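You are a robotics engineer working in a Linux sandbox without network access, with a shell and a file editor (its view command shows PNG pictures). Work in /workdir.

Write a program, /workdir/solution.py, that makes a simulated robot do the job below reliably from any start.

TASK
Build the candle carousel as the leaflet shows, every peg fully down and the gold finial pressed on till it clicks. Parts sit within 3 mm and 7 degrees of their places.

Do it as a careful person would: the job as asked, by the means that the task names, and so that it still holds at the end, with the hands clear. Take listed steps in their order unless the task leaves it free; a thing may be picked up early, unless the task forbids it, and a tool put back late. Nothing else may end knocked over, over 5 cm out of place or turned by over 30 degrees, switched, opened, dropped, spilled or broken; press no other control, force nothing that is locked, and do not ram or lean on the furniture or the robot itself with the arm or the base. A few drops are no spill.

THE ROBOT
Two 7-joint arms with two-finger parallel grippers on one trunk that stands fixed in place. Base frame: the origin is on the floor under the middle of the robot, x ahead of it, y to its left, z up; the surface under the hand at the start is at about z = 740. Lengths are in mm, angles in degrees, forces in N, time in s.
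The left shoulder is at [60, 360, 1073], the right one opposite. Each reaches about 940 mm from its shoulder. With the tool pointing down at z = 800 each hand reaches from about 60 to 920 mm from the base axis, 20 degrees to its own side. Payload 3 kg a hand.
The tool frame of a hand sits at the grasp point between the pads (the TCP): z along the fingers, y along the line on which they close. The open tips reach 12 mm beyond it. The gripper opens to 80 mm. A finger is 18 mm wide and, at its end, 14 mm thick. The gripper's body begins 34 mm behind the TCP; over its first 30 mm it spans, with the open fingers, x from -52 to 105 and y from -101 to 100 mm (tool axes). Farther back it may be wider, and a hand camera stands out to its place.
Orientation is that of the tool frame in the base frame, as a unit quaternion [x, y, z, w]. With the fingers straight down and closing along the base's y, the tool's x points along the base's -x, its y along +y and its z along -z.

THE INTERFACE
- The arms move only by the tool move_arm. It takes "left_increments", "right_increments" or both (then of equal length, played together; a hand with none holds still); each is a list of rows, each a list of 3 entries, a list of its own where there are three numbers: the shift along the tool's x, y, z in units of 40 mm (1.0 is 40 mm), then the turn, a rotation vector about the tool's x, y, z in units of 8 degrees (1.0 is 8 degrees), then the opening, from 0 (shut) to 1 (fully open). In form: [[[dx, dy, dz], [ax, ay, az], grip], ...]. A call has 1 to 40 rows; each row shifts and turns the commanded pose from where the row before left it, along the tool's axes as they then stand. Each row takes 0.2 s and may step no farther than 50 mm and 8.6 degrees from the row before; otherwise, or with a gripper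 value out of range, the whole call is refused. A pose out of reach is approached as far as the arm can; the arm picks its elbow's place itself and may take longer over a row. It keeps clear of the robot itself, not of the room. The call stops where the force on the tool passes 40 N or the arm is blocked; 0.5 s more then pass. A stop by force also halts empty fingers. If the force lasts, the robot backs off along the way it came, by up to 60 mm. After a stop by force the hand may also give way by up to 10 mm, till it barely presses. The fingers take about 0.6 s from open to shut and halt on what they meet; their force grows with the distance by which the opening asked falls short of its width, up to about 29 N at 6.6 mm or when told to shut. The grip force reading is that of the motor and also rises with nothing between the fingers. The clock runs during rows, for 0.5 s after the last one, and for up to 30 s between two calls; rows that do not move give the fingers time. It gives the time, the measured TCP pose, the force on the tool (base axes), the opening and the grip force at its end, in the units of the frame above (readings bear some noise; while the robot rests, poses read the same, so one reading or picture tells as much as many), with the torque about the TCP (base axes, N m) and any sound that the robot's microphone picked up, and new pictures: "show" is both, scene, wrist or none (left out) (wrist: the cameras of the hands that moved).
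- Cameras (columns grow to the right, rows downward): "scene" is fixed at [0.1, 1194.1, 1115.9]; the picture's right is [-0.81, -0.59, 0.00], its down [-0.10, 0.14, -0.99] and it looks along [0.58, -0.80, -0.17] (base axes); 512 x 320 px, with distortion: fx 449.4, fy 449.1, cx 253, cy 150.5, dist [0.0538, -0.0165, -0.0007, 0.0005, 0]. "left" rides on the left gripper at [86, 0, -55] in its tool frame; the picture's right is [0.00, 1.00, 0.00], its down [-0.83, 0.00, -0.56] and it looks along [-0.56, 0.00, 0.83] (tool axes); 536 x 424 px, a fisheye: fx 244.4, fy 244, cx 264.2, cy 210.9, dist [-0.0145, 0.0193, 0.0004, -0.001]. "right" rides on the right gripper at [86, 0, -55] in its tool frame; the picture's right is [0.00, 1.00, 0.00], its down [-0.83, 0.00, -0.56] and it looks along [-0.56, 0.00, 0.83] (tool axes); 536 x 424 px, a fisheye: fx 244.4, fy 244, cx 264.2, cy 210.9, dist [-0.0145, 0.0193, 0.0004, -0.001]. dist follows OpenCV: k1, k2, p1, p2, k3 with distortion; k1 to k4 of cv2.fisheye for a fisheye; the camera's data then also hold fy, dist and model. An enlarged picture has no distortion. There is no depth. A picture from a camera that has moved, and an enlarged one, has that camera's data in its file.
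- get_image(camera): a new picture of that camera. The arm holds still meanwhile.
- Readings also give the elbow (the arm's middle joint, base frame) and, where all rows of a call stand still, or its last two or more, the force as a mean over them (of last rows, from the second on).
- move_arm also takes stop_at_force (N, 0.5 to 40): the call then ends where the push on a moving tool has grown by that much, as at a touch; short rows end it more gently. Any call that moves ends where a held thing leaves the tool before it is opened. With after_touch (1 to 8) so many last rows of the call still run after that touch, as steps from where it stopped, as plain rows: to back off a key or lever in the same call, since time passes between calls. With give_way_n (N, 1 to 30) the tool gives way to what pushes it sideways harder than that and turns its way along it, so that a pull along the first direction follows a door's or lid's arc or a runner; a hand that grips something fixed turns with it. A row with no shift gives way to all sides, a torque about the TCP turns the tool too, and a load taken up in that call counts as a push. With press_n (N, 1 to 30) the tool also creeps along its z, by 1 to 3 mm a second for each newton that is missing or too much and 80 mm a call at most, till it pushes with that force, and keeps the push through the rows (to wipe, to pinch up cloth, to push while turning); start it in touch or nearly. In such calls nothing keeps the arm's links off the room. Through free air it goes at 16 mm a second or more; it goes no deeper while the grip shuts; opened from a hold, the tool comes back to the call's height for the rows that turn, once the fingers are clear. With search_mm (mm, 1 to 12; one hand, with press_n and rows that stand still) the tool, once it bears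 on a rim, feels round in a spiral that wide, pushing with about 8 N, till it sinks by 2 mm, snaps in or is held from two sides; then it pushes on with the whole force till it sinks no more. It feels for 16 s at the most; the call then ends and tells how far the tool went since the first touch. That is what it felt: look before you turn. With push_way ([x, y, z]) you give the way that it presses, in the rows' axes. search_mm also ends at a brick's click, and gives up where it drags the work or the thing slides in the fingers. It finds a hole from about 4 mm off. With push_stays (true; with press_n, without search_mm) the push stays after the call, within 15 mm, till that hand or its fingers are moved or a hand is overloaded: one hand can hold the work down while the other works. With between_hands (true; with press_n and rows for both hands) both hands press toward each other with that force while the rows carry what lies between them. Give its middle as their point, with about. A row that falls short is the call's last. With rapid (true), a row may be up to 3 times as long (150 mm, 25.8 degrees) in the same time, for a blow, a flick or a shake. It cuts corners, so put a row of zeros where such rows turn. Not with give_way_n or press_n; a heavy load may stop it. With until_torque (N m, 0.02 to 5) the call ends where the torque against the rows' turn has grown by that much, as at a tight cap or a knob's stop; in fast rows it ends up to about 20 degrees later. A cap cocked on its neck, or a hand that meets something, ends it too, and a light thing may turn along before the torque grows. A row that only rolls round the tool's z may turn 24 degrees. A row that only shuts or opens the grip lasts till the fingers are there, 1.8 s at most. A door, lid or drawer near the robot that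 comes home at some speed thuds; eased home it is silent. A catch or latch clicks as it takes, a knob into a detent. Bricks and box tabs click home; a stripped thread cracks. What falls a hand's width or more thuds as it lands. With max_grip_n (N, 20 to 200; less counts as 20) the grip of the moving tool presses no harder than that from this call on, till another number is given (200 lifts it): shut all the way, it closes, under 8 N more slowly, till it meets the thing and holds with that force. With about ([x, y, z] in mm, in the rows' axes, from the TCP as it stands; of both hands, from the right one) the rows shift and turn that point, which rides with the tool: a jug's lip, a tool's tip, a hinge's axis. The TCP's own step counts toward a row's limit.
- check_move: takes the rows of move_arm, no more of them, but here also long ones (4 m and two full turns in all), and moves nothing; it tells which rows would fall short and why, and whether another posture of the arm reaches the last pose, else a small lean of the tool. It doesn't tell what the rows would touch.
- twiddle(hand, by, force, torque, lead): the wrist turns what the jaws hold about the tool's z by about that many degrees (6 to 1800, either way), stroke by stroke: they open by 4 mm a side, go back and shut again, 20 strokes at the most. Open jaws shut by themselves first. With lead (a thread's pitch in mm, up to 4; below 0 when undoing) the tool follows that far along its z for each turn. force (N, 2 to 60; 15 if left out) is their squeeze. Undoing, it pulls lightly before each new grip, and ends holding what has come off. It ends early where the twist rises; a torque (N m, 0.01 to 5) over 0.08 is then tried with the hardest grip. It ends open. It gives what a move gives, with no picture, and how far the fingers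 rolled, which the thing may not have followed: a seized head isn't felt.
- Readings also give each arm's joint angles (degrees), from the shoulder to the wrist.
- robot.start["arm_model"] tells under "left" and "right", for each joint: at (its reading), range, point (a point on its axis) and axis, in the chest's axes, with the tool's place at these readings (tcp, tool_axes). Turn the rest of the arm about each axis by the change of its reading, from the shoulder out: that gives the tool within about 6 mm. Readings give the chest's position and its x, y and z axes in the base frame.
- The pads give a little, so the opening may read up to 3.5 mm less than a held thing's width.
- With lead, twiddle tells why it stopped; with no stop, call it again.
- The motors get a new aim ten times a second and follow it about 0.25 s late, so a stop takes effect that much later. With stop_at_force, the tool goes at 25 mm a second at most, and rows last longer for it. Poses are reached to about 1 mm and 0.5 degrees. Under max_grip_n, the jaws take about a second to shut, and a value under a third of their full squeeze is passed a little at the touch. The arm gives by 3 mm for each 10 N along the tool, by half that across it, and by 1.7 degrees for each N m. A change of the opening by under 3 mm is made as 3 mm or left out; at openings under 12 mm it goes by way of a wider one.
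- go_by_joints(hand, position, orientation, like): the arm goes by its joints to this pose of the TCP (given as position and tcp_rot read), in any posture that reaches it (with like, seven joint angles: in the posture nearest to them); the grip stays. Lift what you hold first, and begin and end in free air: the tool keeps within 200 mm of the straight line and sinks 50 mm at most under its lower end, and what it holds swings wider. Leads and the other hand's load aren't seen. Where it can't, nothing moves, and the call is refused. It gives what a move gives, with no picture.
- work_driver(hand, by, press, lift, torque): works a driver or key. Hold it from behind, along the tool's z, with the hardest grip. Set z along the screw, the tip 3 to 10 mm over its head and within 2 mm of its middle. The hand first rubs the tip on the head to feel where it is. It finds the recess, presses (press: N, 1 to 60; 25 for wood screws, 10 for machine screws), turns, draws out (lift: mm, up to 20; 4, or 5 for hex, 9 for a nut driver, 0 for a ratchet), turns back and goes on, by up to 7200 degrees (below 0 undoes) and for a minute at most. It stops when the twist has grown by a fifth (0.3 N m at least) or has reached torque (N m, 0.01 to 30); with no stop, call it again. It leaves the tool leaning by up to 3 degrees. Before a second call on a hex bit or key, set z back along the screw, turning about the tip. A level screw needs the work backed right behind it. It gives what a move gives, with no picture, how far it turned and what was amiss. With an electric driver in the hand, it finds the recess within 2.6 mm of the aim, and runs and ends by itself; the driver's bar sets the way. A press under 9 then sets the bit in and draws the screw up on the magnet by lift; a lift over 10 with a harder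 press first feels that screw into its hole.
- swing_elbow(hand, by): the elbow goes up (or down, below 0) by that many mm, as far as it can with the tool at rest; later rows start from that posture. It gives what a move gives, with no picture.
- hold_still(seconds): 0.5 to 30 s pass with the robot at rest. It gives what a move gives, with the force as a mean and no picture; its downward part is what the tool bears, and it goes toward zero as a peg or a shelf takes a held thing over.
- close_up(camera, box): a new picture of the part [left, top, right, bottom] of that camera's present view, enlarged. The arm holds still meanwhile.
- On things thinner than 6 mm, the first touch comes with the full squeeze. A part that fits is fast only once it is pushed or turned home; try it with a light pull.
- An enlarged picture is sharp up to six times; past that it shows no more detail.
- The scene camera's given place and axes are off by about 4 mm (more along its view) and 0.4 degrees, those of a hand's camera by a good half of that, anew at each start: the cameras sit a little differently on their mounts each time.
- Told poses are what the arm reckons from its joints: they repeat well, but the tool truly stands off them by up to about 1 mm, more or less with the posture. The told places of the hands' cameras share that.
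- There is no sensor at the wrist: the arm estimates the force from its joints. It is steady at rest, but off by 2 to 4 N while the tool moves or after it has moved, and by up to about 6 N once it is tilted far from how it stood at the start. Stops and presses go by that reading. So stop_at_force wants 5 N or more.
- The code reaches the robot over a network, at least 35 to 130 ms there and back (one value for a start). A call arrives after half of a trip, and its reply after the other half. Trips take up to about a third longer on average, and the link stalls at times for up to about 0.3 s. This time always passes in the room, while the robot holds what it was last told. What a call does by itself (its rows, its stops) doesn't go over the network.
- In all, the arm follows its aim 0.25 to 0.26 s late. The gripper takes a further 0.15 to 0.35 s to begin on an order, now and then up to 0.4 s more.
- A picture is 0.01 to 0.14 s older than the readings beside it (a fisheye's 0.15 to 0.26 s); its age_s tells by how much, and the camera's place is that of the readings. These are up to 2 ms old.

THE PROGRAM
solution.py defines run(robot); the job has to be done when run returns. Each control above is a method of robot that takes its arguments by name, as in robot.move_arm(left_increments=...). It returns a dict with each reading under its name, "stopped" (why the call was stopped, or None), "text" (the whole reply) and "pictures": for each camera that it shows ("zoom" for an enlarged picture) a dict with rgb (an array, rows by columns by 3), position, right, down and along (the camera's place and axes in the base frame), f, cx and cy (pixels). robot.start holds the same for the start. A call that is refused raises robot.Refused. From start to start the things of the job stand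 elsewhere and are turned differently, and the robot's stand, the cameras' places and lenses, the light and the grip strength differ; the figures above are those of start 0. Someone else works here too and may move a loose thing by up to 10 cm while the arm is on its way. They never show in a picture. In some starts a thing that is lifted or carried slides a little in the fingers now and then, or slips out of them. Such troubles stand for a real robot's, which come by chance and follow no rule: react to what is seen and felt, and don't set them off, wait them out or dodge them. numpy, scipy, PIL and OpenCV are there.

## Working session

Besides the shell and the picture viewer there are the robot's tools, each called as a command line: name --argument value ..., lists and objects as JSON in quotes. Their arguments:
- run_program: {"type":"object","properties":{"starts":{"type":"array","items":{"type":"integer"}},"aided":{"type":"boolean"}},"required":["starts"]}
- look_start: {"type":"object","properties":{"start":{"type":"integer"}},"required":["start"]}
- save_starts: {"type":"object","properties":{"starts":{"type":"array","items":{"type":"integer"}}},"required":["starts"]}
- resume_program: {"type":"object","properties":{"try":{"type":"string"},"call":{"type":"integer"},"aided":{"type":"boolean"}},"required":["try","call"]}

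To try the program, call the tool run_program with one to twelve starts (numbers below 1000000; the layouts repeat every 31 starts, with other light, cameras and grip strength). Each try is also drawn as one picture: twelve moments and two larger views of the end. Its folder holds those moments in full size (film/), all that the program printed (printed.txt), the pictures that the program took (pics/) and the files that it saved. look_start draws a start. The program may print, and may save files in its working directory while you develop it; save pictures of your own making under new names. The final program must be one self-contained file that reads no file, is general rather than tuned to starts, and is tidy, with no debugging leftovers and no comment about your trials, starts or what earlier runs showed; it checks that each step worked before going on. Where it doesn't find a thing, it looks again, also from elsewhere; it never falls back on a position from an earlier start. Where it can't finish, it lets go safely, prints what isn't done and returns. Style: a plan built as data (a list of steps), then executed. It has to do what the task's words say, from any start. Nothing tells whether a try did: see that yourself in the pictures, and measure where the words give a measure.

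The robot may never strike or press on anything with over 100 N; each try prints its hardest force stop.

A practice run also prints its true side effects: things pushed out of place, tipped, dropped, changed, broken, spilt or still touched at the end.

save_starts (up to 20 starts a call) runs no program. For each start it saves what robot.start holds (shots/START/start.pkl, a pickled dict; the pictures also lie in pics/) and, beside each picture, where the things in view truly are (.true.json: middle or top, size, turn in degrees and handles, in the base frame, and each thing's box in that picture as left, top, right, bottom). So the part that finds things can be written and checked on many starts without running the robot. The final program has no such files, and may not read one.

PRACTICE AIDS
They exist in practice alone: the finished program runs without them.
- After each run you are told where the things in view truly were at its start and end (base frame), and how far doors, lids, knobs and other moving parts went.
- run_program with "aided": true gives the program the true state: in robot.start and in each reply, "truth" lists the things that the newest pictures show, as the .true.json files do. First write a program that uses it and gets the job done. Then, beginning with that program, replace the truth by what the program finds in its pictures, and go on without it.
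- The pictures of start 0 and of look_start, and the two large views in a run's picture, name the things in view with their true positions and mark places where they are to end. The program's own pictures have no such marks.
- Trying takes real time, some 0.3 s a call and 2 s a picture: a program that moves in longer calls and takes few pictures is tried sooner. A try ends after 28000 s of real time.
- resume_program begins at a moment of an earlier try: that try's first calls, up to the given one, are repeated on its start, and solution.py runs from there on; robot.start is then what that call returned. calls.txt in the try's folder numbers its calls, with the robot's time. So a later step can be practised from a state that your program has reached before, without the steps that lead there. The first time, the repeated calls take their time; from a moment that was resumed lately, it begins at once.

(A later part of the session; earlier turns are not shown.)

View /workdir/view/a.png

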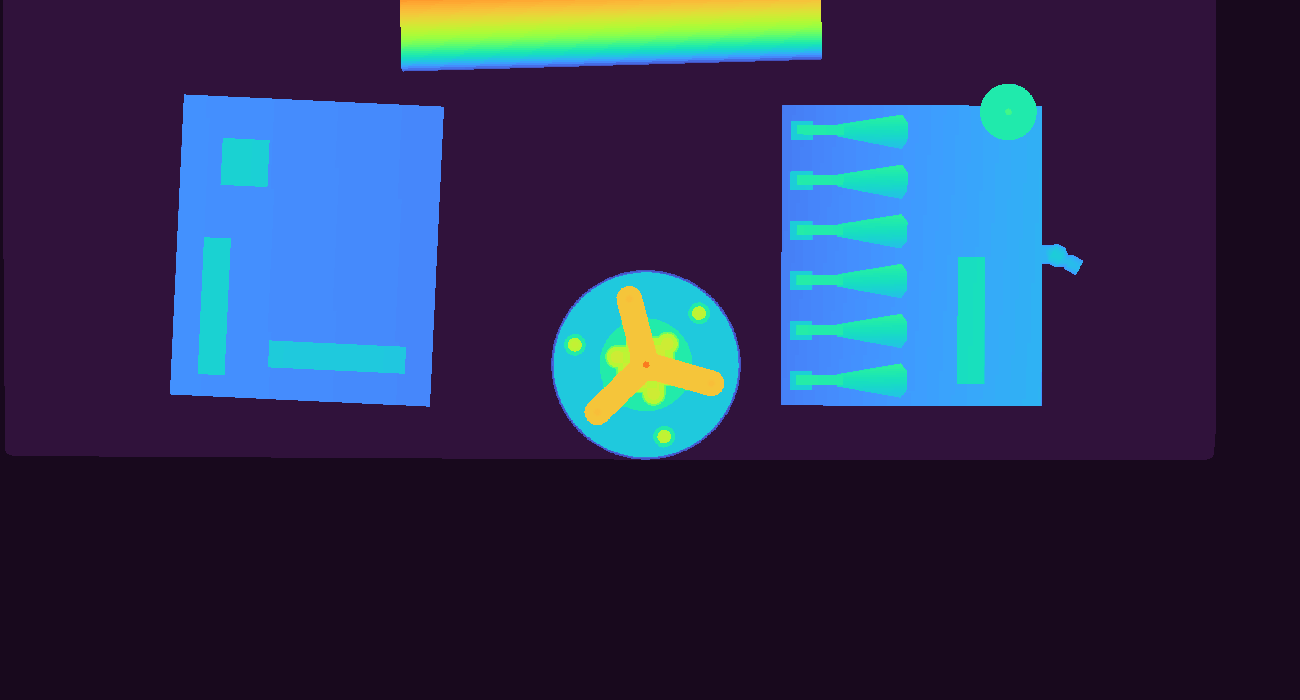

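```bash
cd /workdir; wc -l src/*; cat src/a_geometry.py src/b_shapes.py src/c_parts.py
```

```text
   113 src/a_geometry.py
   166 src/b_shapes.py
    78 src/c_parts.py
   245 src/d_vision.py
    42 src/e_hand.py
   222 src/f_arm.py
    71 src/g_kinds.py
   269 src/h_scene.py
   144 src/i_grips.py
   318 src/j_plan.py
   152 src/k_work.py
   522 src/l_build.py
  2342 total
"""Builds the candle carousel: finds each part with the hand cameras, plans a grasp, sets it in and checks it."""
from copy import copy
from dataclasses import dataclass, replace
from functools import cache, cached_property
from itertools import product as combinations

import cv2
import numpy as np
from numpy.linalg import inv, norm
from scipy.ndimage import maximum_filter1d
from scipy.optimize import linear_sum_assignment
from scipy.spatial import ConvexHull, cKDTree
from scipy.spatial.transform import Rotation

# ---------------------------------------------------------------- geometry (stacks of 4 x 4 poses; mm, degrees)

UP = np.array([0.0, 0.0, 1.0])
TABLE = 740.0    # the height of the table's top


def pose(rot=np.eye(3), at=(0, 0, 0)):
    T = np.zeros(np.broadcast_shapes(np.shape(rot)[:-2], np.shape(at)[:-1]) + (4, 4))
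    T[..., :3, :3], T[..., :3, 3], T[..., 3, 3] = rot, at, 1
    return T


def shift(x=0.0, y=0.0, z=0.0):
    return pose(at=np.stack(np.broadcast_arrays(x, y, z), -1))


def spin(vector, about=(0, 0, 0)):
    """The turn by a rotation vector about a point."""
    vector, about = np.radians(vector), np.asarray(about, float)
    R = Rotation.from_rotvec(vector.reshape(-1, 3)).as_matrix().reshape(vector.shape + (3,))
    return pose(R, about - (R @ about[..., None])[..., 0])


def turn(axis, degrees):
    return spin(np.multiply.outer(degrees, np.eye(3)['xyz'.index(axis)]))


def raised(T, height):
    return shift(z=height) @ T


def product(*stacks):
    """Every way of chaining one pose from each stack."""
    T = np.eye(4)[None]
    for stack in stacks:
        T = (T[:, None] @ np.reshape(stack, (1, -1, 4, 4))).reshape(-1, 4, 4)
    return T


def carry(T, points):
    points = np.asarray(points, float)
    return points @ np.swapaxes(T[..., :3, :3], -1, -2) + (T[..., :3, 3] if points.ndim == 1 else T[..., None, :3, 3])


def unit(v):
    return v / np.maximum(norm(v, axis=-1, keepdims=True), 1e-9)


def angle(a, b):
    return np.degrees(np.arccos(np.clip(np.sum(unit(a) * unit(b), -1), -1, 1)))


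def rotation_of(T):
    vectors = Rotation.from_matrix(T[..., :3, :3].reshape(-1, 3, 3)).as_rotvec()
    return np.degrees(vectors).reshape(T.shape[:-2] + (3,))


def swing(a, b):
    """The smallest rotation vector that takes direction a to direction b."""
    return unit(np.cross(a, b)) * angle(a, b)[..., None]


def apart(A, B):
    """The distance and the angle between poses."""
    between = inv(A) @ B
    return norm(between[..., :3, 3], axis=-1), norm(rotation_of(between), axis=-1)


def heading(T):
    return np.degrees(np.arctan2(T[..., 1, 0], T[..., 0, 0]))


def wrap(degrees, period=360):
    return (degrees + period / 2) % period - period / 2


def ring(radius, count, start=0.0):
    a = np.radians(start) + np.arange(count) * 2 * np.pi / count
    return radius * np.stack([np.cos(a), np.sin(a)], 1)


def round_about(count, start=0.0):
    return turn('z', start + np.arange(count) * 360 / count)


def corners(x, y, z):
    return np.array([(a, b, c) for a in x for b in y for c in z], float)


def round_of(points, radius):
    """The corners of a cube round each point."""
    return (np.reshape(points, (-1, 1, 3)) + corners(*[(-radius, radius)] * 3)).reshape(-1, 3)


def prism(outline, z0, z1):
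    return np.array([(x, y, z) for z in (z0, z1) for x, y in outline], float)


SAME, DOWN = pose(), turn('y', 180)


# ---------------------------------------------------------------- models of the parts

WOOD, RED, GREEN, GOLD, WHITE, BLACK, STEEL, BLUE = range(8)
FACES = 18
NOTHING = np.zeros((0, FACES, 4))


def planes_of(points):
    """The faces of a convex solid as FACES rows of [normal, offset], negative inside."""
    planes = ConvexHull(points).equations
    planes = planes[np.unique(planes.round(4) + 0.0, axis=0, return_index=True)[1]]
    return planes[np.arange(FACES) % len(planes)]


def place_planes(T, solids):
    return solids @ inv(T)


def depths(solids, points):
    """For each solid, about how far each point is outside it; negative inside."""
    return (solids[..., :3] @ points.T + solids[..., 3:]).max(1)


def hidden(points, eye, solids):
    """Which of the points some solid hides from the eye."""
    if not len(points) or not len(solids):
        return np.zeros(len(points), bool)
    if len(points) > 300:
        return np.concatenate([hidden(half, eye, solids) for half in np.array_split(points, 2)])
    at_eye = (solids[..., :3] @ eye + solids[..., 3] + 0.12).astype(np.float32)[..., None]
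    rate = solids[..., :3].astype(np.float32) @ (points - eye).T.astype(np.float32)
    rate[np.abs(rate) < 1e-6] = 1e-6
    t = -at_eye / rate
    enter = np.where(rate < 0, t, 0).max(1)
    leave = np.where(rate > 0, t, 1).min(1)
    return (enter < leave).any(0)


class Shape:
    """A thing as convex solids, with points along its edges, its round sides and over its skin."""

    def __init__(self, step=1.5):
        self.step = step
        self.solids = NOTHING
        self.edges = np.zeros((0, 13))    # point, tangent, two face normals, shows from any side
        self.sides = np.zeros((0, 5))     # axis x and y, height, radius, slope
        self.skin = np.zeros((0, 7))      # point, normal, ink

    def add(self, name, *columns):
        count = len(columns[0])
        columns = [np.broadcast_to(c, (count, np.shape(c)[-1] if np.ndim(c) else 1)) for c in columns]
        setattr(self, name, np.vstack([getattr(self, name), np.hstack(columns)]))

    def spaced(self, length, step):
        count = max(1, round(length / step))
        return ((np.arange(count) + 0.5) / count)[:, None]

    def circle(self, at, r, z, n1, n2, shows):
        way = ring(1, max(14, round(2 * np.pi * r / self.step)))
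        zero = np.zeros((len(way), 1))
        normals = [np.hstack([way * n[0], zero + n[1]]) for n in (n1, n2)]
        self.add('edges', np.hstack([at + way * r, zero + z]), np.hstack([way[:, ::-1] * (-1, 1), zero]),
                 *normals, shows)

    def lathe(self, profile, at=(0, 0)):
        """A turned body from rows of (radius, height, ink of the stretch above), bottom first."""
        rows = [(0, *profile[0][1:])] + list(profile) + [(0, *profile[-1][1:])]
        last = None
        for (r0, z0, ink), (r1, z1, _) in zip(rows, rows[1:]):
            n = unit(np.array([z1 - z0, r0 - r1], float))
            if last:
                self.circle(at, r0, z0, last[0], n, float(last[1] != ink or last[0] @ n < 0.6))
            last = n, ink
            for t in self.spaced(np.hypot(r1 - r0, z1 - z0), 2 * self.step)[:, 0]:
                r, z = r0 + t * (r1 - r0), z0 + t * (z1 - z0)
                way = ring(1, max(6, round(np.pi * r / self.step)))
                zero = np.zeros((len(way), 1))
                self.add('skin', np.hstack([at + way * r, zero + z]), np.hstack([way * n[0], zero + n[1]]), ink)
            if z1 > z0:
                t = self.spaced(z1 - z0, self.step)
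                self.add('sides', t * 0 + at, z0 + t * (z1 - z0), r0 + t * (r1 - r0), (r0 - r1) / (z1 - z0))
                points = np.vstack([prism(at + ring(r, 16), z, z)[:16] for r, z in ((r0, z0), (r1, z1))])
                self.solids = np.concatenate([self.solids, [planes_of(points)]])
        return self

    def bore(self, at, r, z, up=1):
        """The mouth of a round hole in a face."""
        self.circle(at, r, z, (0, up), (0, up), 1.0)
        self.skin = self.skin[norm(self.skin[:, :3] - (*at, z), axis=1) > r + 0.5]
        return self

    def wire(self, a, b):
        a, b = np.array(a, float), np.array(b, float)
        self.add('edges', a + self.spaced(norm(b - a), self.step) * (b - a), unit(b - a), -UP, (1, 0, 0), 1.0)

    def slot(self, outline):
        """The mouth of a many-sided hole in a top face."""
        for a, b in zip(outline, np.roll(outline, 1, 0)):
            self.add('edges', a + self.spaced(norm(b - a), self.step) * (b - a), unit(b - a), UP, UP, 1.0)
        self.skin = self.skin[norm(self.skin[:, :3] - outline.mean(0), axis=1) > 5]

    def block(self, points, ink, flank=None):
        """A convex body; flank is the ink of its upright faces."""
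        hull = ConvexHull(points)
        normals = hull.equations[:, :3]
        for i, face in enumerate(hull.simplices):
            for k, j in enumerate(hull.neighbors[i]):
                a, b = points[np.delete(face, k)]
                bend = normals[i] @ normals[j]
                if i < j and bend < 0.9999:
                    t = self.spaced(norm(b - a), self.step)
                    self.add('edges', a + t * (b - a), unit(b - a), normals[i], normals[j], float(bend < 0.6))
        planes = planes_of(points)
        for plane in np.unique(planes, axis=0):
            n, on = plane[:3], points[np.abs(points @ plane[:3] + plane[3]) < 1e-3]
            u = unit(on[norm(on - on[0], axis=1).argsort()[1]] - on[0])
            axes = np.array([u, np.cross(n, u)])
            flat = (on - on[0]) @ axes.T
            a, b = [lo + self.spaced(hi - lo, 2 * self.step) * (hi - lo) for lo, hi in zip(flat.min(0), flat.max(0))]
            grid = on[0] + (a[:, None] * axes[0] + b[None] * axes[1]).reshape(-1, 3)
            grid = grid[(grid @ planes[:, :3].T + planes[:, 3]).max(1) < 1e-3]
            self.add('skin', grid, n, ink if flank is None or abs(n[2]) > 0.5 else flank)
        self.solids = np.concatenate([self.solids, [planes]])
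        return self

    def box(self, x, y, half_x, half_y, z0, z1, ink):
        return self.block(corners((x - half_x, x + half_x), (y - half_y, y + half_y), (z0, z1)), ink)

    def include(self, other, T):
        """Adds another shape, upright at T."""
        R, edges, skin = T[:3, :3].T, other.edges, other.skin
        self.add('edges', carry(T, edges[:, :3]), *[edges[:, k:k + 3] @ R for k in (3, 6, 9)], edges[:, 12:])
        self.add('skin', carry(T, skin[:, :3]), skin[:, 3:6] @ R, skin[:, 6:])
        self.add('sides', carry(T, other.sides[:, :3]), other.sides[:, 3:])
        self.solids = np.concatenate([self.solids, place_planes(T, other.solids)])

    @cached_property
    def middle(self):
        return self.skin[:, :3].mean(0)

    def inside(self, points):
        return (depths(self.solids, points) < -0.01).any(0)

    def joined(self):
        """Drops the edges and the skin that lie in the joints between blocks."""
        point, step = self.edges[:, :3], 0.2 * (self.edges[:, 6:9] - self.edges[:, 9:12])
        self.edges = self.edges[~(self.inside(point + step) | self.inside(point - step))]
        self.skin = self.skin[~self.inside(self.skin[:, :3] + 0.2 * self.skin[:, 3:6])]
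        return self

    def outline(self, eye):
        """Points and tangents of the edges that show from the eye (own axes)."""
        e = self.edges
        sight = unit(eye - e[:, :3])
        a, b = np.sum(sight * e[:, 6:9], 1), np.sum(sight * e[:, 9:12], 1)
        rows = [e[((a * b < 0) | (e[:, 12] > 0)) & (np.maximum(a, b) > 0.05), :6]]
        x, y, z, r, slope = self.sides.T
        reach = (r - slope * (eye[2] - z)) / np.maximum(np.hypot(eye[0] - x, eye[1] - y), 1e-6)
        for side in (-1, 1):
            a = np.arctan2(eye[1] - y, eye[0] - x) + side * np.arccos(np.clip(reach, -1, 1))
            c, s = np.cos(a), np.sin(a)
            row = np.stack([x + r * c, y + r * s, z, -slope * c, -slope * s, z * 0 + 1], 1)
            rows.append(row[np.abs(reach) < 0.95])
        return np.vstack(rows)


def plinth_shape():
    shape = Shape(2).lathe([(94.3, 0, RED), (94.3, 3, RED), (92, 6, RED), (92, 20, WOOD)]).bore((0, 0), 3.1, 20)
    for hole, cup in zip(ring(68, 3), ring(74, 3, 60)):
        shape.bore(hole, 4.1, 20).lathe([(10.5, 20, GOLD), (10.5, 33, GOLD)], cup).bore(cup, 6.55, 33)
    return shape


def turntable_shape():
    shape = Shape(1.5).lathe([(2, 0, STEEL), (3, 2, STEEL), (3, 12, GOLD), (8, 12, GOLD), (8, 14, GREEN),
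                              (46, 14, GREEN), (46, 25, GREEN), (6, 25, WOOD), (6, 80.5, WOOD), (3, 85.5, STEEL),
                              (3, 138, STEEL), (1.8, 140, STEEL)])
    for hole in ring(30, 3, 60):
        shape.bore(hole, 3.1, 25).bore(hole, 3.1, 14, -1)
    return shape


def snowman_shape():
    return Shape(1).lathe([(2, 0, WOOD), (3, 2, WOOD), (3, 10, WHITE), (7.7, 10, WHITE), (11.45, 15.3, WHITE),
                           (11.45, 26, WHITE), (8.1, 31.9, RED), (9.3, 31.9, RED), (9.3, 35.4, RED),
                           (7.7, 35.4, WHITE), (8.9, 39, WHITE), (8.5, 45, WHITE), (6.6, 48.2, BLACK),
                           (9.75, 48.2, BLACK), (9.75, 50.2, BLACK), (6.15, 50.2, BLACK), (5.5, 60, BLACK)])


def pillar_shape():
    return Shape(1.2).lathe([(2, 0, WOOD), (4, 3, WOOD), (4, 12, RED), (8.45, 12, RED), (8.45, 23.8, RED), (6, 28.3, RED),
                             (8.4, 41.8, RED), (8.4, 62.2, RED), (6, 75.7, RED), (8.45, 80.2, RED), (8.45, 92, RED),
                             (4, 92, WOOD), (4, 101, WOOD), (2, 104, WOOD)])


def candle_shape():
    return Shape(1).lathe([(5.1, 0, WHITE), (6.4, 2, WHITE), (6.4, 52.9, WHITE), (2.4, 58.2, WHITE)])


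def canopy_shape():
    shape = Shape(1.5)
    arm = np.vstack([ring(12.5, 16, -90)[:9] + (68, 0), [(7.217, 12.5), (-0.01, 0), (7.217, -12.5)]])
    for T in round_about(3):
        shape.block(carry(T, prism(arm, 0, 8)), WOOD, RED)
    shape.joined()
    for hole, r in [((0, 0), 3.55)] + [(hole, 4.45) for hole in ring(68, 3)]:
        shape.bore(hole, r, 8).bore(hole, r, 0, -1)
    return shape


def hub_shape():
    shape = Shape(1).lathe([(27.85, 0, RED), (27.85, 24, RED), (3, 24, WOOD), (3, 31, WOOD), (2, 33, WOOD)])
    for T in round_about(6):
        shape.slot(carry(T, [(13.9, -2.6, 24), (24.1, -2.6, 24), (24.1, 2.6, 24), (13.9, 2.6, 24)]))
    return shape.bore((0, 0), 3.1, 0, -1)


def finial_shape():
    return Shape(1).lathe([(7.95, 0, GOLD), (7.95, 11, GOLD), (5.1, 14.9, GOLD), (10.45, 21.1, GOLD), (10.45, 30, GOLD),
                           (0.7, 42.2, GOLD)]).bore((0, 0), 3.3, 0, -1)


def vane_shape():
    blade = [(x, side * y) for x, y in ((35.4, 5.8), (99.1, 18.45), (104.7, 10)) for side in (1, -1)]
    shape = Shape(1.2).box(17.75, 0, 22.75, 4.4, 0, 9.9, WOOD).box(0, 0, 5, 2.45, -12, 0.01, WOOD)
    return shape.block(carry(shift(z=4.75) @ turn('x', 29), prism(blade, -1.15, 1.15)), WOOD).joined()


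def left_tray_shape():
    shape = Shape(2).box(0, 0, 149.7, 129.7, 0, 8, WOOD).box(-60, 90, 68, 13, 8, 21, WOOD)
    return shape.box(-105, -35, 13, 68, 8, 19.5, WOOD).box(85, 66, 23, 23, 8, 21, WOOD)


def right_tray_shape():
    shape = Shape(2).box(0, 0, 149.7, 129.7, 0, 8, WOOD).box(-65, -60, 63, 13, 8, 22, WOOD)
    for x in range(-125, 126, 50):
        shape.box(x, 110, 9, 10.5, 8, 22, WOOD).box(x, 73, 4, 2.3, 8, 21, WOOD)
    return shape


def leaflet_shape():
    return Shape(2).block(carry(shift(z=4.5) @ turn('y', 28.5), corners((0, 4), (-210, 210), (0, 298))), WHITE)
```

```bash
cd /workdir; cat src/g_kinds.py src/h_scene.py
```

```text
# ---------------------------------------------------------------- the kinds of things

FREE, FLAT = (6, 6, 6, 20, 20, 20), (6, 6, 0.3, 0.2, 0.2, 10)


@dataclass(eq=False)
class Kind:
    """What all things of one sort share."""
    name: str
    shape: Shape
    count: int
    fold: int            # it looks the same after 1 / fold of a turn; 0 for a round thing
    key: tuple           # a point in it and that point's ink, to tell where to search
    rests: np.ndarray    # the ways it comes to rest
    pitch: float = 3.0   # the search's step
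    slack: tuple = FREE
    yaws: float = 360    # the range of headings that is searched
    least: float = 0.27  # how well pictures must bear out a find

    @cached_property
    def points(self):
        return np.vstack([self.shape.skin[:, :3], self.shape.edges[:, :3]])

    @cached_property
    def radius(self):
        return norm(self.points - self.shape.middle, axis=1).max()

    @cached_property
    def resting(self):
        """Its poses on a surface at height 0, with the key point over the origin."""
        poses = []
        for rest in self.rests:
            points, key = carry(rest, self.points), carry(rest, self.key[:3])
            span = self.yaws if abs(rest[2, 2]) < 0.999 or self.fold == 1 else 360 / self.fold if self.fold else 1
            step = np.degrees(1.7 * self.pitch / norm((points - key)[:, :2], axis=1).max())
            yaws = turn('z', np.arange(-span / 2, span / 2, step))
            poses.append(yaws @ shift(-key[0], -key[1], -points[:, 2].min()) @ rest)
        return np.concatenate(poses)


def tipped(*degrees, axis='y'):
    return turn(axis, np.array(degrees, float))


LEAFLET = Kind('leaflet', leaflet_shape(), 1, 1, (30, 0, 55, WHITE), tipped(0), 12, FLAT, 50)
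LEFT_TRAY = Kind('left tray', left_tray_shape(), 1, 1, (-30, 20, 8, WOOD), tipped(0), 12, FLAT)
RIGHT_TRAY = Kind('right tray', right_tray_shape(), 1, 1, (0, -20, 8, WOOD), tipped(0), 12, FLAT)
PLINTH = Kind('plinth', plinth_shape(), 1, 3, (60, 35, 20, WOOD), tipped(0), 6, FLAT)
TURNTABLE = Kind('turntable', turntable_shape(), 1, 3, (0, 0, 25, GREEN), tipped(0, 18, 110), 6)
SNOWMAN = Kind('snowman', snowman_shape(), 3, 0, (0, 0, 22, WHITE), tipped(0, 68, 94))
PILLAR = Kind('pillar', pillar_shape(), 3, 0, (0, 0, 52, RED), tipped(0, 90))
CANDLE = Kind('candle', candle_shape(), 3, 0, (0, 0, 35, WHITE), tipped(0, 90))
CANOPY = Kind('canopy', canopy_shape(), 1, 3, (0, 0, 8, WOOD), tipped(0), 5)
HUB = Kind('hub', hub_shape(), 1, 6, (0, 0, 12, RED), tipped(0, 14, 90, 162), 4)
FINIAL = Kind('finial', finial_shape(), 1, 0, (0, 0, 24, GOLD), tipped(0, 84))
VANE = Kind('vane', vane_shape(), 6, 1, (50, 0, 5, WOOD),
            tipped(8, -5, 3, 0, -7, -6) @ tipped(-31, -81, 158, 131, 90, -125, axis='x'), 4.5, least=0.38)
OVER = spin((180, 0, 0), (0, 0, 4.85))    # after this turn only its tenon tells a vane from what it was
TRAYS = LEFT_TRAY, RIGHT_TRAY
FITTINGS = LEAFLET, *TRAYS, PLINTH
PARTS = TURNTABLE, HUB, PILLAR, CANOPY, FINIAL, SNOWMAN, CANDLE, VANE
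LEFT_PARTS = TURNTABLE, PILLAR, CANOPY, SNOWMAN    # those that come on the left tray

# Where the trays hold parts, and how well a picture must bear out that one is there.
HOLDERS = {TURNTABLE: (LEFT_TRAY, product(shift(85, 66, 9), round_about(12)[:4]), 0.4),
           PILLAR: (LEFT_TRAY, shift([-115, -60, -5], 90, 9), 0.15),
           CANOPY: (LEFT_TRAY, shift([5], -52, 16), 0.4),
           CANDLE: (RIGHT_TRAY, shift([-115, -65, -15], -60, 8.5), 0.2),
           VANE: (RIGHT_TRAY, shift(np.arange(-125, 126, 50), 110, 23.6) @ turn('z', -90) @ turn('y', 3), 0.38)}


# ---------------------------------------------------------------- what is where

CORNER, CELLS = np.array([250, -900]), np.array([1000, 1800])


@dataclass(eq=False)
class Thing:
    kind: Kind
    T: np.ndarray
    state: str = 'loose'    # or 'held', 'built' or 'lost'
    base: 'Thing' = None    # what it has been set into
    layings: int = 0        # how often it has been laid down for a new grip
    offers: int = 0         # how often it has been held out to the other hand since then
    misses: int = 0         # how often it did not go in

    @property
    def middle(self):
        return carry(self.T, self.kind.shape.middle)

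    @property
    def points(self):
        return carry(self.T, self.kind.points)

    @property
    def root(self):
        return self.base.root if self.base else self

    def rests_on(self, other):
        return self is other or (self.base is not None and self.base.rests_on(other))

    @property
    def racked(self):
        return self.kind is VANE and self.T[2, 2] > 0.99

    def lies_on(self, tray):
        return tray.kind in TRAYS and self.kind in PARTS and (np.abs(carry(inv(tray.T), self.middle)) < (150, 130, 99)).all()


def beyond(tray, points):
    """Those of the points that are not over a tray."""
    return points[(np.abs(carry(inv(tray.T), points))[..., :2] > (153, 133)).any(-1)]


def joined(things, T):
    """The things as one shape, in the axes of T."""
    shape = Shape()
    for thing in things:
        shape.include(thing.kind.shape, inv(T) @ thing.T)
    return shape


def cells(points):
    """The points' places in a map of the table, one cell to the millimetre."""
    return tuple(np.moveaxis(np.clip(points[..., :2] - CORNER, 0, CELLS - 1).astype(int), -1, 0))


def disc(radius):
    return cv2.getStructuringElement(cv2.MORPH_ELLIPSE, (2 * int(radius) + 1,) * 2)


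def relief(things):
    """The map of the height of whatever is uppermost."""
    heights = np.full(CELLS, TABLE, np.float32)
    for thing in things:
        points = thing.points
        np.maximum.at(heights, cells(points), points[:, 2])
    return cv2.morphologyEx(heights, cv2.MORPH_CLOSE, np.ones((7, 7), np.uint8))


def solids_of(things, near, within=120):
    close = [t for t in things if norm((t.middle - near)[:2]) < t.kind.radius + within]
    return np.concatenate([NOTHING] + [place_planes(t.T, t.kind.shape.solids) for t in close])


def surfaced(kind, T, eye, others):
    """The pose, brought toward the eye if it is sunk into the table or a tray."""
    points, floor = carry(T, kind.points), TABLE + 3 * Thing(kind, T).racked
    for tray in others:
        if tray.kind in TRAYS and kind not in FITTINGS:
            floor = floor + 8 * (np.abs(carry(inv(tray.T), points)[:, :2]) < (146, 126)).all(1)
    way = eye - points.mean(0)
    return pose(at=way / max(way[2], 0.5 * norm(way)) * max(0, (floor - 1 - points[:, 2]).max())) @ T


def refine(kind, T, views, others, spread, slack):
    """How well the pictures bear out the best pose near T, and that pose."""
    solids = solids_of(others, carry(T, kind.shape.middle))
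    T = polish(kind.shape, T, views, spread * 0.7 ** np.arange(1 + np.log(0.75 / spread) // np.log(0.7)), slack, solids)
    T = fit(kind.shape, T, views, (1.0, 0.6), np.array(slack) / 3, solids)
    shown = max(view.visible(carry(T, kind.points[::9]), solids).mean() for view in views)
    return rate(kind.shape, T[None], views, 0.8, solids, 300)[0] * min(1, shown / 0.6) * (1 - 0.2 * (T[2, 2] < -0.4)), T


def distinct(kind, poses, count):
    """The first so many of the poses that differ from each other."""
    chosen, marks = [], kind.points[::len(kind.points) // 8] * ((1, 1, 1) if kind.fold else (0, 0, 1))
    for T in poses:
        if all(norm(carry(T, marks) - carry(other, marks), axis=1).mean() > 2 * kind.pitch for other in chosen):
            chosen.append(T)
        if len(chosen) == count:
            break
    return chosen


class Scene:
    """The table and the things that have been found on it."""

    def __init__(self):
        self.things, self.table = [], np.ones(CELLS, np.uint8)
        self.ghosts = []    # finds that a closer look did not bear out

    def all(self, *kinds, state=None):
        return [t for t in self.things if t.kind in kinds and state in (None, t.state)]

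    def but(self, *things):
        return [t for t in self.things if t not in things and t.state in ('loose', 'built')]

    def carried_by(self, thing):
        """The thing and all that goes with it when it is slid."""
        return [t for t in self.but() if t.rests_on(thing) or t.lies_on(thing)]

    def beside(self, things):
        """The other loose parts that may be in the way of a hand at the things, the nearest first."""
        tree = cKDTree(np.vstack([t.points[:, :2] for t in things]))
        gaps = {t: tree.query(t.points[:, :2])[0].min() for t in self.all(*PARTS, state='loose') if t not in things}
        return sorted((t for t in gaps if gaps[t] < 80), key=gaps.get)

    def front(self):
        return min(t.points[:, 0].min() for t in self.all(*TRAYS))

    def move(self, thing, T):
        """Gives a thing a new pose; what is built on it goes along."""
        change = T @ inv(thing.T)
        for other in self.things:
            if other.rests_on(thing):
                other.T = change @ other.T

    def forget(self, things):
        self.things = [t for t in self.things if t not in things]

    def find_table(self, views):
        """Marks the table's top: the outline round its blue."""
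        points = np.dstack([*(np.indices(CELLS // 2) * 2 + CORNER[:, None, None] + 1), np.full(CELLS // 2, TABLE)])
        blue = sum(view.look_up(view.paint, BLUE, points) * view.holds(view.project(points)) for view in views)
        blue = cv2.morphologyEx(cv2.morphologyEx(np.uint8(blue > 0.6), cv2.MORPH_OPEN, disc(4)), cv2.MORPH_CLOSE, disc(20))
        _, labels, stats, _ = cv2.connectedComponentsWithStats(blue)
        large = np.uint8((stats[labels, 4] > 0.2 * stats[1:, 4].max()) & (labels > 0))
        self.table = cv2.fillConvexPoly(self.table * 0, 2 * cv2.convexHull(cv2.findNonZero(large)), 1)

    def guesses(self, kind, views, things):
        """The resting poses of a kind that the pictures bear out best."""
        spots = np.mgrid[0:CELLS[0]:kind.pitch, 0:CELLS[1]:kind.pitch].reshape(2, -1).T + CORNER
        spots = spots[cv2.dilate(self.table, disc(8))[cells(spots)] > 0]
        floor = relief([t for t in things if (t.kind in FITTINGS or t.base) and kind not in FITTINGS])[cells(spots)]
        spots = np.column_stack([spots, floor])[floor < TABLE + 40]
        likely = np.zeros(len(spots), bool)
        for height in np.unique(carry(kind.resting, kind.key[:3])[:, 2].round()):
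            keys = spots + height * UP
            for view in views:
                paint = view.look_up(view.paint, kind.key[3], keys + prism(ring(8, 5), 0, 0)[:5, None]).max(0)
                keep = view.holds(view.project(keys)) & (paint > 0.5) & ~likely
                for thing in things:
                    keep[keep] = ~hidden(keys[keep] + 6 * UP, view.eye, place_planes(thing.T, thing.kind.shape.solids))
                likely |= keep
        spots, found = spots[likely], []
        block = np.unique(spots[:, :2] // (40 * kind.pitch), axis=0, return_inverse=True)[1]
        for i in np.unique(block):
            group = spots[block == i]
            group = group[np.argsort(norm(group - group.mean(0), axis=1))]
            for rest in kind.resting:
                poses = pose(at=group) @ rest
                score = rate(kind.shape, poses, views, 0.6 * kind.pitch, count=60) * (1 - 0.2 * (rest[2, 2] < -0.4))
                found.append((score.max(), poses[score.argmax()].copy()))
        return [T for _, T in sorted(found, key=lambda pair: -pair[0])]

    def is_taken(self, kind, T):
        """Whether the pose is off the table, runs into something or is that of a thing that is known already."""
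        others = [t for t in self.but() if (t.kind in FITTINGS) == (kind in FITTINGS) or t.kind is LEAFLET]
        solids, points = solids_of(others, carry(T, kind.shape.middle), kind.radius), carry(T, kind.shape.skin[::7, :3])
        gap = depths(solids, points).min(0, initial=99)
        twins = [t for t in others + self.ghosts if t.kind is kind and norm(t.middle - points.mean(0)) < 40]
        return ((gap < 2).mean() > 0.3 or (gap < -3).mean() > 0.04 or self.table[cells(points)].mean() < 0.45
                or any((cKDTree(t.points[:, :2]).query(points[:, :2])[0] < 3).mean() > 0.7 for t in twins))

    def accept(self, kind, poses, views, spread, slack, least):
        """Refines the poses and keeps the best as things."""
        rated = [refine(kind, T, views, self.but(), spread, slack) for T in poses]
        for score, T in sorted(rated, key=lambda pair: -pair[0]):
            T = surfaced(kind, T, np.mean([view.eye for view in views], 0), self.but())
            if not self.is_taken(kind, T): LOG.append((kind.name, score, T, len(self.all(kind)) < kind.count and score > least))  #DEV
            if score > least and len(self.all(kind)) < kind.count and not self.is_taken(kind, T):
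                self.things.append(Thing(kind, T))

    def correct(self, thing, poses, views, least=0.2):
        """Moves a tray or the plinth to the best fit near some poses; tells whether the pictures bear that out."""
        score, T = max((refine(thing.kind, T, views, self.but(thing), 3, FLAT) for T in poses), key=lambda pair: pair[0])
        LOG.append((thing.kind.name, score, T, 'correct'))  #DEV
        if score > least:
            likes = T @ round_about(thing.kind.fold)
            self.move(thing, likes[apart(likes, thing.T)[1].argmin()])
        return score > least

    def follow(self, thing, views):
        """Checks that a tray or the plinth is still in its place, and finds it again if it is not."""
        if not self.correct(thing, [thing.T], views, 0.3):
            others = [t for t in self.but() if not t.rests_on(thing)]
            self.correct(thing, distinct(thing.kind, self.guesses(thing.kind, views, others)[:400], 12), views, 0.3)

    def locate_base(self, base, views):
        """Corrects the pose of a base, with the help of what is built on it; gives it as it leans, or None if it is gone."""
        group, spins = [t for t in self.but() if t.rests_on(base)], base.kind in PARTS
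        whole = base.kind is HUB and len(self.all(VANE, state='built')) == VANE.count
        firm, lean = [t for t in group if whole or t.kind is not VANE], 1.5 if spins else 0.2
        for again in (spins, False):
            shape, solids = joined(firm, base.T), solids_of(self.but(*firm), base.middle)
            score, T = locate(shape, base.T, views, solids, (2, 2, 0.7, lean, lean, 3), (5, 5, 0.7, lean, lean, 8))
            if not again:
                break
            shape, solids = joined(group, base.T), solids_of(self.but(*group), base.middle)
            half = 180 if len(group) > 1 and len(views) > 1 else 180 // base.kind.fold
            turns = np.arange(-half, half, 5)
            scores = [rate(shape, P[None], views, 1.2, solids, 1500)[0] for P in T @ turn('z', turns)]
            best = turns[np.argmax(scores * (1 - np.abs(turns) / 1500))]
            LOG.append((base.kind.name, best, shift(*100 * np.array([max(scores), scores[half // 5], np.median(scores)])), 'sweep'))  #DEV
            if abs(best) <= 5:
                break
            self.move(base, base.T @ turn('z', wrap(heading(T) - heading(base.T)) + best))
        LOG.append((base.kind.name, score, pose(at=(T - base.T)[:3, 3]) @ pose((T @ inv(base.T))[:3, :3]), 'base'))  #DEV
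        if score < 0.17:
            return None
        if spins:
            self.move(base.root, pose(at=(T - base.T)[:3, 3] * (1, 1, 0)) @ base.root.T)
        self.move(base, pose(at=T[:3, 3]) @ turn('z', heading(T)))
        return T

    def review(self, thing, views):
        """Corrects a thing's pose from close pictures; tells whether it is there."""
        kind, others = thing.kind, self.but(thing)
        score, thing.T = refine(kind, thing.T, views, others, 2, FREE)
        LOG.append((kind.name, score, thing.T, 'review'))  #DEV
        if score < 0.45 or (kind is VANE and not thing.racked):
            guesses = [T for T in self.guesses(kind, views, others) if norm(carry(T, kind.shape.middle) - thing.middle) < 30]
            rated = [refine(kind, T, views, others, kind.pitch, FREE) for T in distinct(kind, guesses, 10)]
            score, thing.T = max(rated + [(score, thing.T)], key=lambda pair: pair[0])
            LOG.append((kind.name, score, thing.T, 'again'))  #DEV
        solids, poses, rated = solids_of(others, thing.middle), [thing.T], []
        if kind is VANE:
            poses.append(refine(kind, thing.T @ OVER, views, others, 1.5, FREE)[1])
        for T in [fit(kind.shape, T, views, (1, 0.6, 0.4, 0.3), FREE, solids) for T in poses]:
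            lifted = surfaced(kind, T, views[-1].eye, others)
            rated.append((rate(kind.shape, T[None], views, 0.5, solids, 600)[0] - 0.01 * apart(T, lifted)[0], lifted))
        thing.T = max(rated, key=lambda pair: pair[0])[1]
        if len(rated) > 1 and not thing.racked: LOG.append((kind.name, rated[1][0] - rated[0][0], thing.T, 'over?'))  #DEV
        return score > 0.38

    def search(self, kind, views, least=None):
        """Adds the things of a kind that are still missing and that the pictures show; tells if all are known."""
        if len(self.all(kind)) == kind.count:
            return True
        tray, holders, enough = HOLDERS.get(kind, (None, (), 0))
        self.accept(kind, [t.T @ holder for t in self.all(tray) for holder in holders], views, 1.5, FLAT, enough)
        missing = kind.count - len(self.all(kind))
        if missing:
            guesses = (T for T in self.guesses(kind, views, self.but())[:400] if not self.is_taken(kind, T))
            self.accept(kind, distinct(kind, guesses, 8 + 8 * missing), views, kind.pitch, kind.slack, least or kind.least)
        return len(self.all(kind)) == kind.count
LOG=[]  #DEV
```

```bash
cd /workdir; cat src/k_work.py
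```

```text
# ---------------------------------------------------------------- getting about and finding things

HIGH = 1090    # a height at which a hand and its load clear everything


class Surveyor:
    """The two arms as they move over the table and look at it."""

    def __init__(self, robot):
        self.scene, self.arms = Scene(), [Arm(robot, 'left'), Arm(robot, 'right')]
        self.troubles = 0    # how often something has gone wrong; each time it looks from somewhere else

    def other(self, arm):
        return self.arms[arm is self.arms[0]]

    def holder(self):
        return next((arm for arm in self.arms if arm.load), None)

    def route(self, arm, start, end):
        """Stops that lead up from a pose, across over everything, and down to another; a part is carried low."""
        line, room, points = np.concatenate([[start], arm.line(start, end, 20)]), Room(self.scene.but()), arm.points()
        levels = line[:, 2, 3] + [room.rise(T, points) + 20 for T in line]
        levels[[0, -1]] = np.maximum(levels, line[:, 2, 3])[[0, -1]]
        if arm.load:
            levels = maximum_filter1d(levels, 5)
            line[:, 2, 3] = np.minimum(np.maximum.accumulate(levels), np.maximum.accumulate(levels[::-1])[::-1])
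        else:
            line = line[[0, -1]]
            line[:, 2, 3] = levels.max()
        line = arm.drawn_in(line)
        return line[0], *line, line[-1], end, end, end, end

    def unwind(self, arm, T):
        """Goes up and then by the joints, in a plain posture, to high over a pose."""
        arm.go(arm.drawn_in(raised(arm.aim, max(0, HIGH - arm.aim[2, 3]))))
        over = arm.drawn_in(raised(T, max(0, HIGH - T[2, 3])))
        if not arm.swing_to(over):
            arm.go(arm.home)
            arm.swing_to(arm.home) or arm.lift_elbow() and arm.swing_to(arm.home)
            arm.swing_to(over)

    def fly(self, arm, T):
        """Takes the hand to a pose, over everything."""
        if arm.wound_up() or not arm.reaches(*self.route(arm, arm.aim, T)):
            self.unwind(arm, T)
            if not arm.reaches(*self.route(arm, arm.aim, T)):
                raise Trouble(f'the {arm.side} hand cannot reach its place')
        if not arm.go(*self.route(arm, arm.aim, T)):
            raise Trouble(f'the {arm.side} hand did not get to its place')

    def park(self, arm):
        if apart(arm.aim, arm.home)[0] > 20:
            self.fly(arm, arm.home)

    def travel(self, arm, T):
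        """Takes the hand to a pose, by the short way if it is near and there is room."""
        distance, turning = apart(arm.aim, T)
        if distance < 60 and turning < 10 and Room(self.scene.but()).rise(arm.line(arm.aim, T, 10), arm.points(), 2) < 0:
            if arm.go(T, T, T, T, pace=30):
                return
        self.park(self.other(arm))
        self.fly(arm, T)

    def look(self, arm, T, region):
        """Two close pictures of a region: from beside a pose, then from the pose or as near above it as there is room."""
        room = Room(self.scene.but())
        asides = pose(at=np.outer((1, -1), 38 * unit(across(T[:3, 1], UP)))) @ T
        rises = np.array([max(0, room.rise(arm.line(P, T, 10), arm.points(), 3) + 4, room.rise(P, arm.points(), 3) + 4)
                          for P in asides])
        side = np.argmin(rises / 20 + np.minimum(arm.strain(asides), 9))
        self.travel(arm, arm.drawn_in(raised(asides[side], rises[side])))
        views = [arm.close_view(region)]
        T = raised(T, max(0, room.rise(T, arm.points(), 3) + 4))
        over = raised(T, arm.aim[2, 3] - T[2, 3])
        if not arm.go(*[over] * int(rises[side] > 0), T, T, T, T, pace=30):
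            raise Trouble(f'the {arm.side} hand did not get to its place')
        return views + [arm.close_view(region)]

    def sheets(self, centre, half, attempt=0, count=2):
        """Sharp pictures of the square of table round a point; each attempt takes them from other places."""
        arm, views = self.holder() or self.arms[int(centre[1] < 0)], []
        centre = np.array([*centre[:2], TABLE + 8])
        for side in (1, -1)[:count]:
            aside = carry(turn('z', 50 * attempt), (0, 100 * side * arm.sign, 0))
            self.travel(arm, arm.station(centre + aside, 390))
            views.append(arm.sheet(centre, half))
        return views

    def overview(self, attempt):
        """Finds the table, the trays, the plinth and the leaflet from high above."""
        views = []
        for arm in self.arms:
            station = arm.station(np.array([700 - 50 * attempt, (250 + 40 * attempt) * arm.sign, TABLE]), 460)
            arm.go(raised(arm.aim, max(0, HIGH - arm.aim[2, 3])), station)
            if arm.mount is MOUNT:
                arm.calibrate()
            views.append(mosaic(arm.view(), [], np.array([700, 270 * arm.sign, TABLE + 8]), 540, 1.5))
        self.scene.find_table(views)
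        return all([self.scene.search(kind, views, 0.15) for kind in FITTINGS])

    def survey_tray(self, board, tray):
        """Finds a tray's exact pose and the parts that belong on it; gives the pictures."""
        views, board.kind = self.sheets(board.T[:3, 3], 250), tray
        self.scene.correct(board, product(board.T, FLIPS), views)
        for kind in PARTS:
            if (kind in LEFT_PARTS) == (tray is LEFT_TRAY):
                self.scene.search(kind, views)
        return [view.bare() for view in views]

    def survey(self):
        """Finds everything on the table."""
        scene = self.scene
        any(self.overview(attempt) and all(arm.mount is not MOUNT for arm in self.arms) for attempt in range(3))
        boards = sorted(scene.all(*TRAYS), key=lambda t: t.T[1, 3])
        if len(boards) < 2 or not scene.all(PLINTH):
            raise Trouble('the trays and the plinth were not found')
        scene.table[:max(0, int(scene.front()) - 80 - CORNER[0])] = 0
        sheets = [self.survey_tray(board, tray) for board, tray in zip(boards, (RIGHT_TRAY, LEFT_TRAY))]
        (plinth,) = scene.all(PLINTH)
        sheets.append(self.sheets(plinth.T[:3, 3], 150, count=1))
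        scene.correct(plinth, product(plinth.T, round_about(12)[:4]), sheets[-1])
        for kind in PARTS:
            if not any(scene.search(kind, [view.bare() for view in views]) for views in sheets):
                self.look_for(kind)

    def scan(self, centre, attempt):
        """Looks over the table round a point, for things that have gone from there and for things that are missing."""
        scene, views = self.scene, self.sheets(centre, 250, attempt)
        for thing in scene.all(*TRAYS, PLINTH):
            if norm((thing.middle - centre)[:2]) < 200:
                scene.follow(thing, views)
        near = [t for t in scene.all(*PARTS, state='loose') if np.abs(t.middle - centre)[:2].max() < 220]
        scene.forget([t for t in near if refine(t.kind, t.T, views, scene.but(t), 1.5, FREE)[0] < 0.3])
        for kind in PARTS:
            scene.search(kind, views)

    def look_for(self, kind):
        """Looks for the missing things of a kind: where they were lost, then all over the table; tells if all are known."""
        scene, lost = self.scene, self.scene.all(kind, state='lost')
        scene.forget(lost)
        trays = [t.middle for t in sorted(scene.all(*TRAYS), key=lambda t: t.T[1, 3])]
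        places = [t.middle for t in lost] + trays[::-1 if kind in LEFT_PARTS else 1]
        plinth = scene.all(PLINTH)[0].middle
        places += [plinth * (0, 1, 1) + (trays[0][0] - 40, y, 0) for y in (0, 520, -520)]
        for attempt, centre in enumerate(places[:1] * len(lost) + places):
            if len(scene.all(kind)) < kind.count:
                self.scan(centre, attempt + self.troubles + 1)
        if len(scene.all(kind)) < kind.count:
            scene.ghosts.clear()
        return len(scene.all(kind)) == kind.count
```

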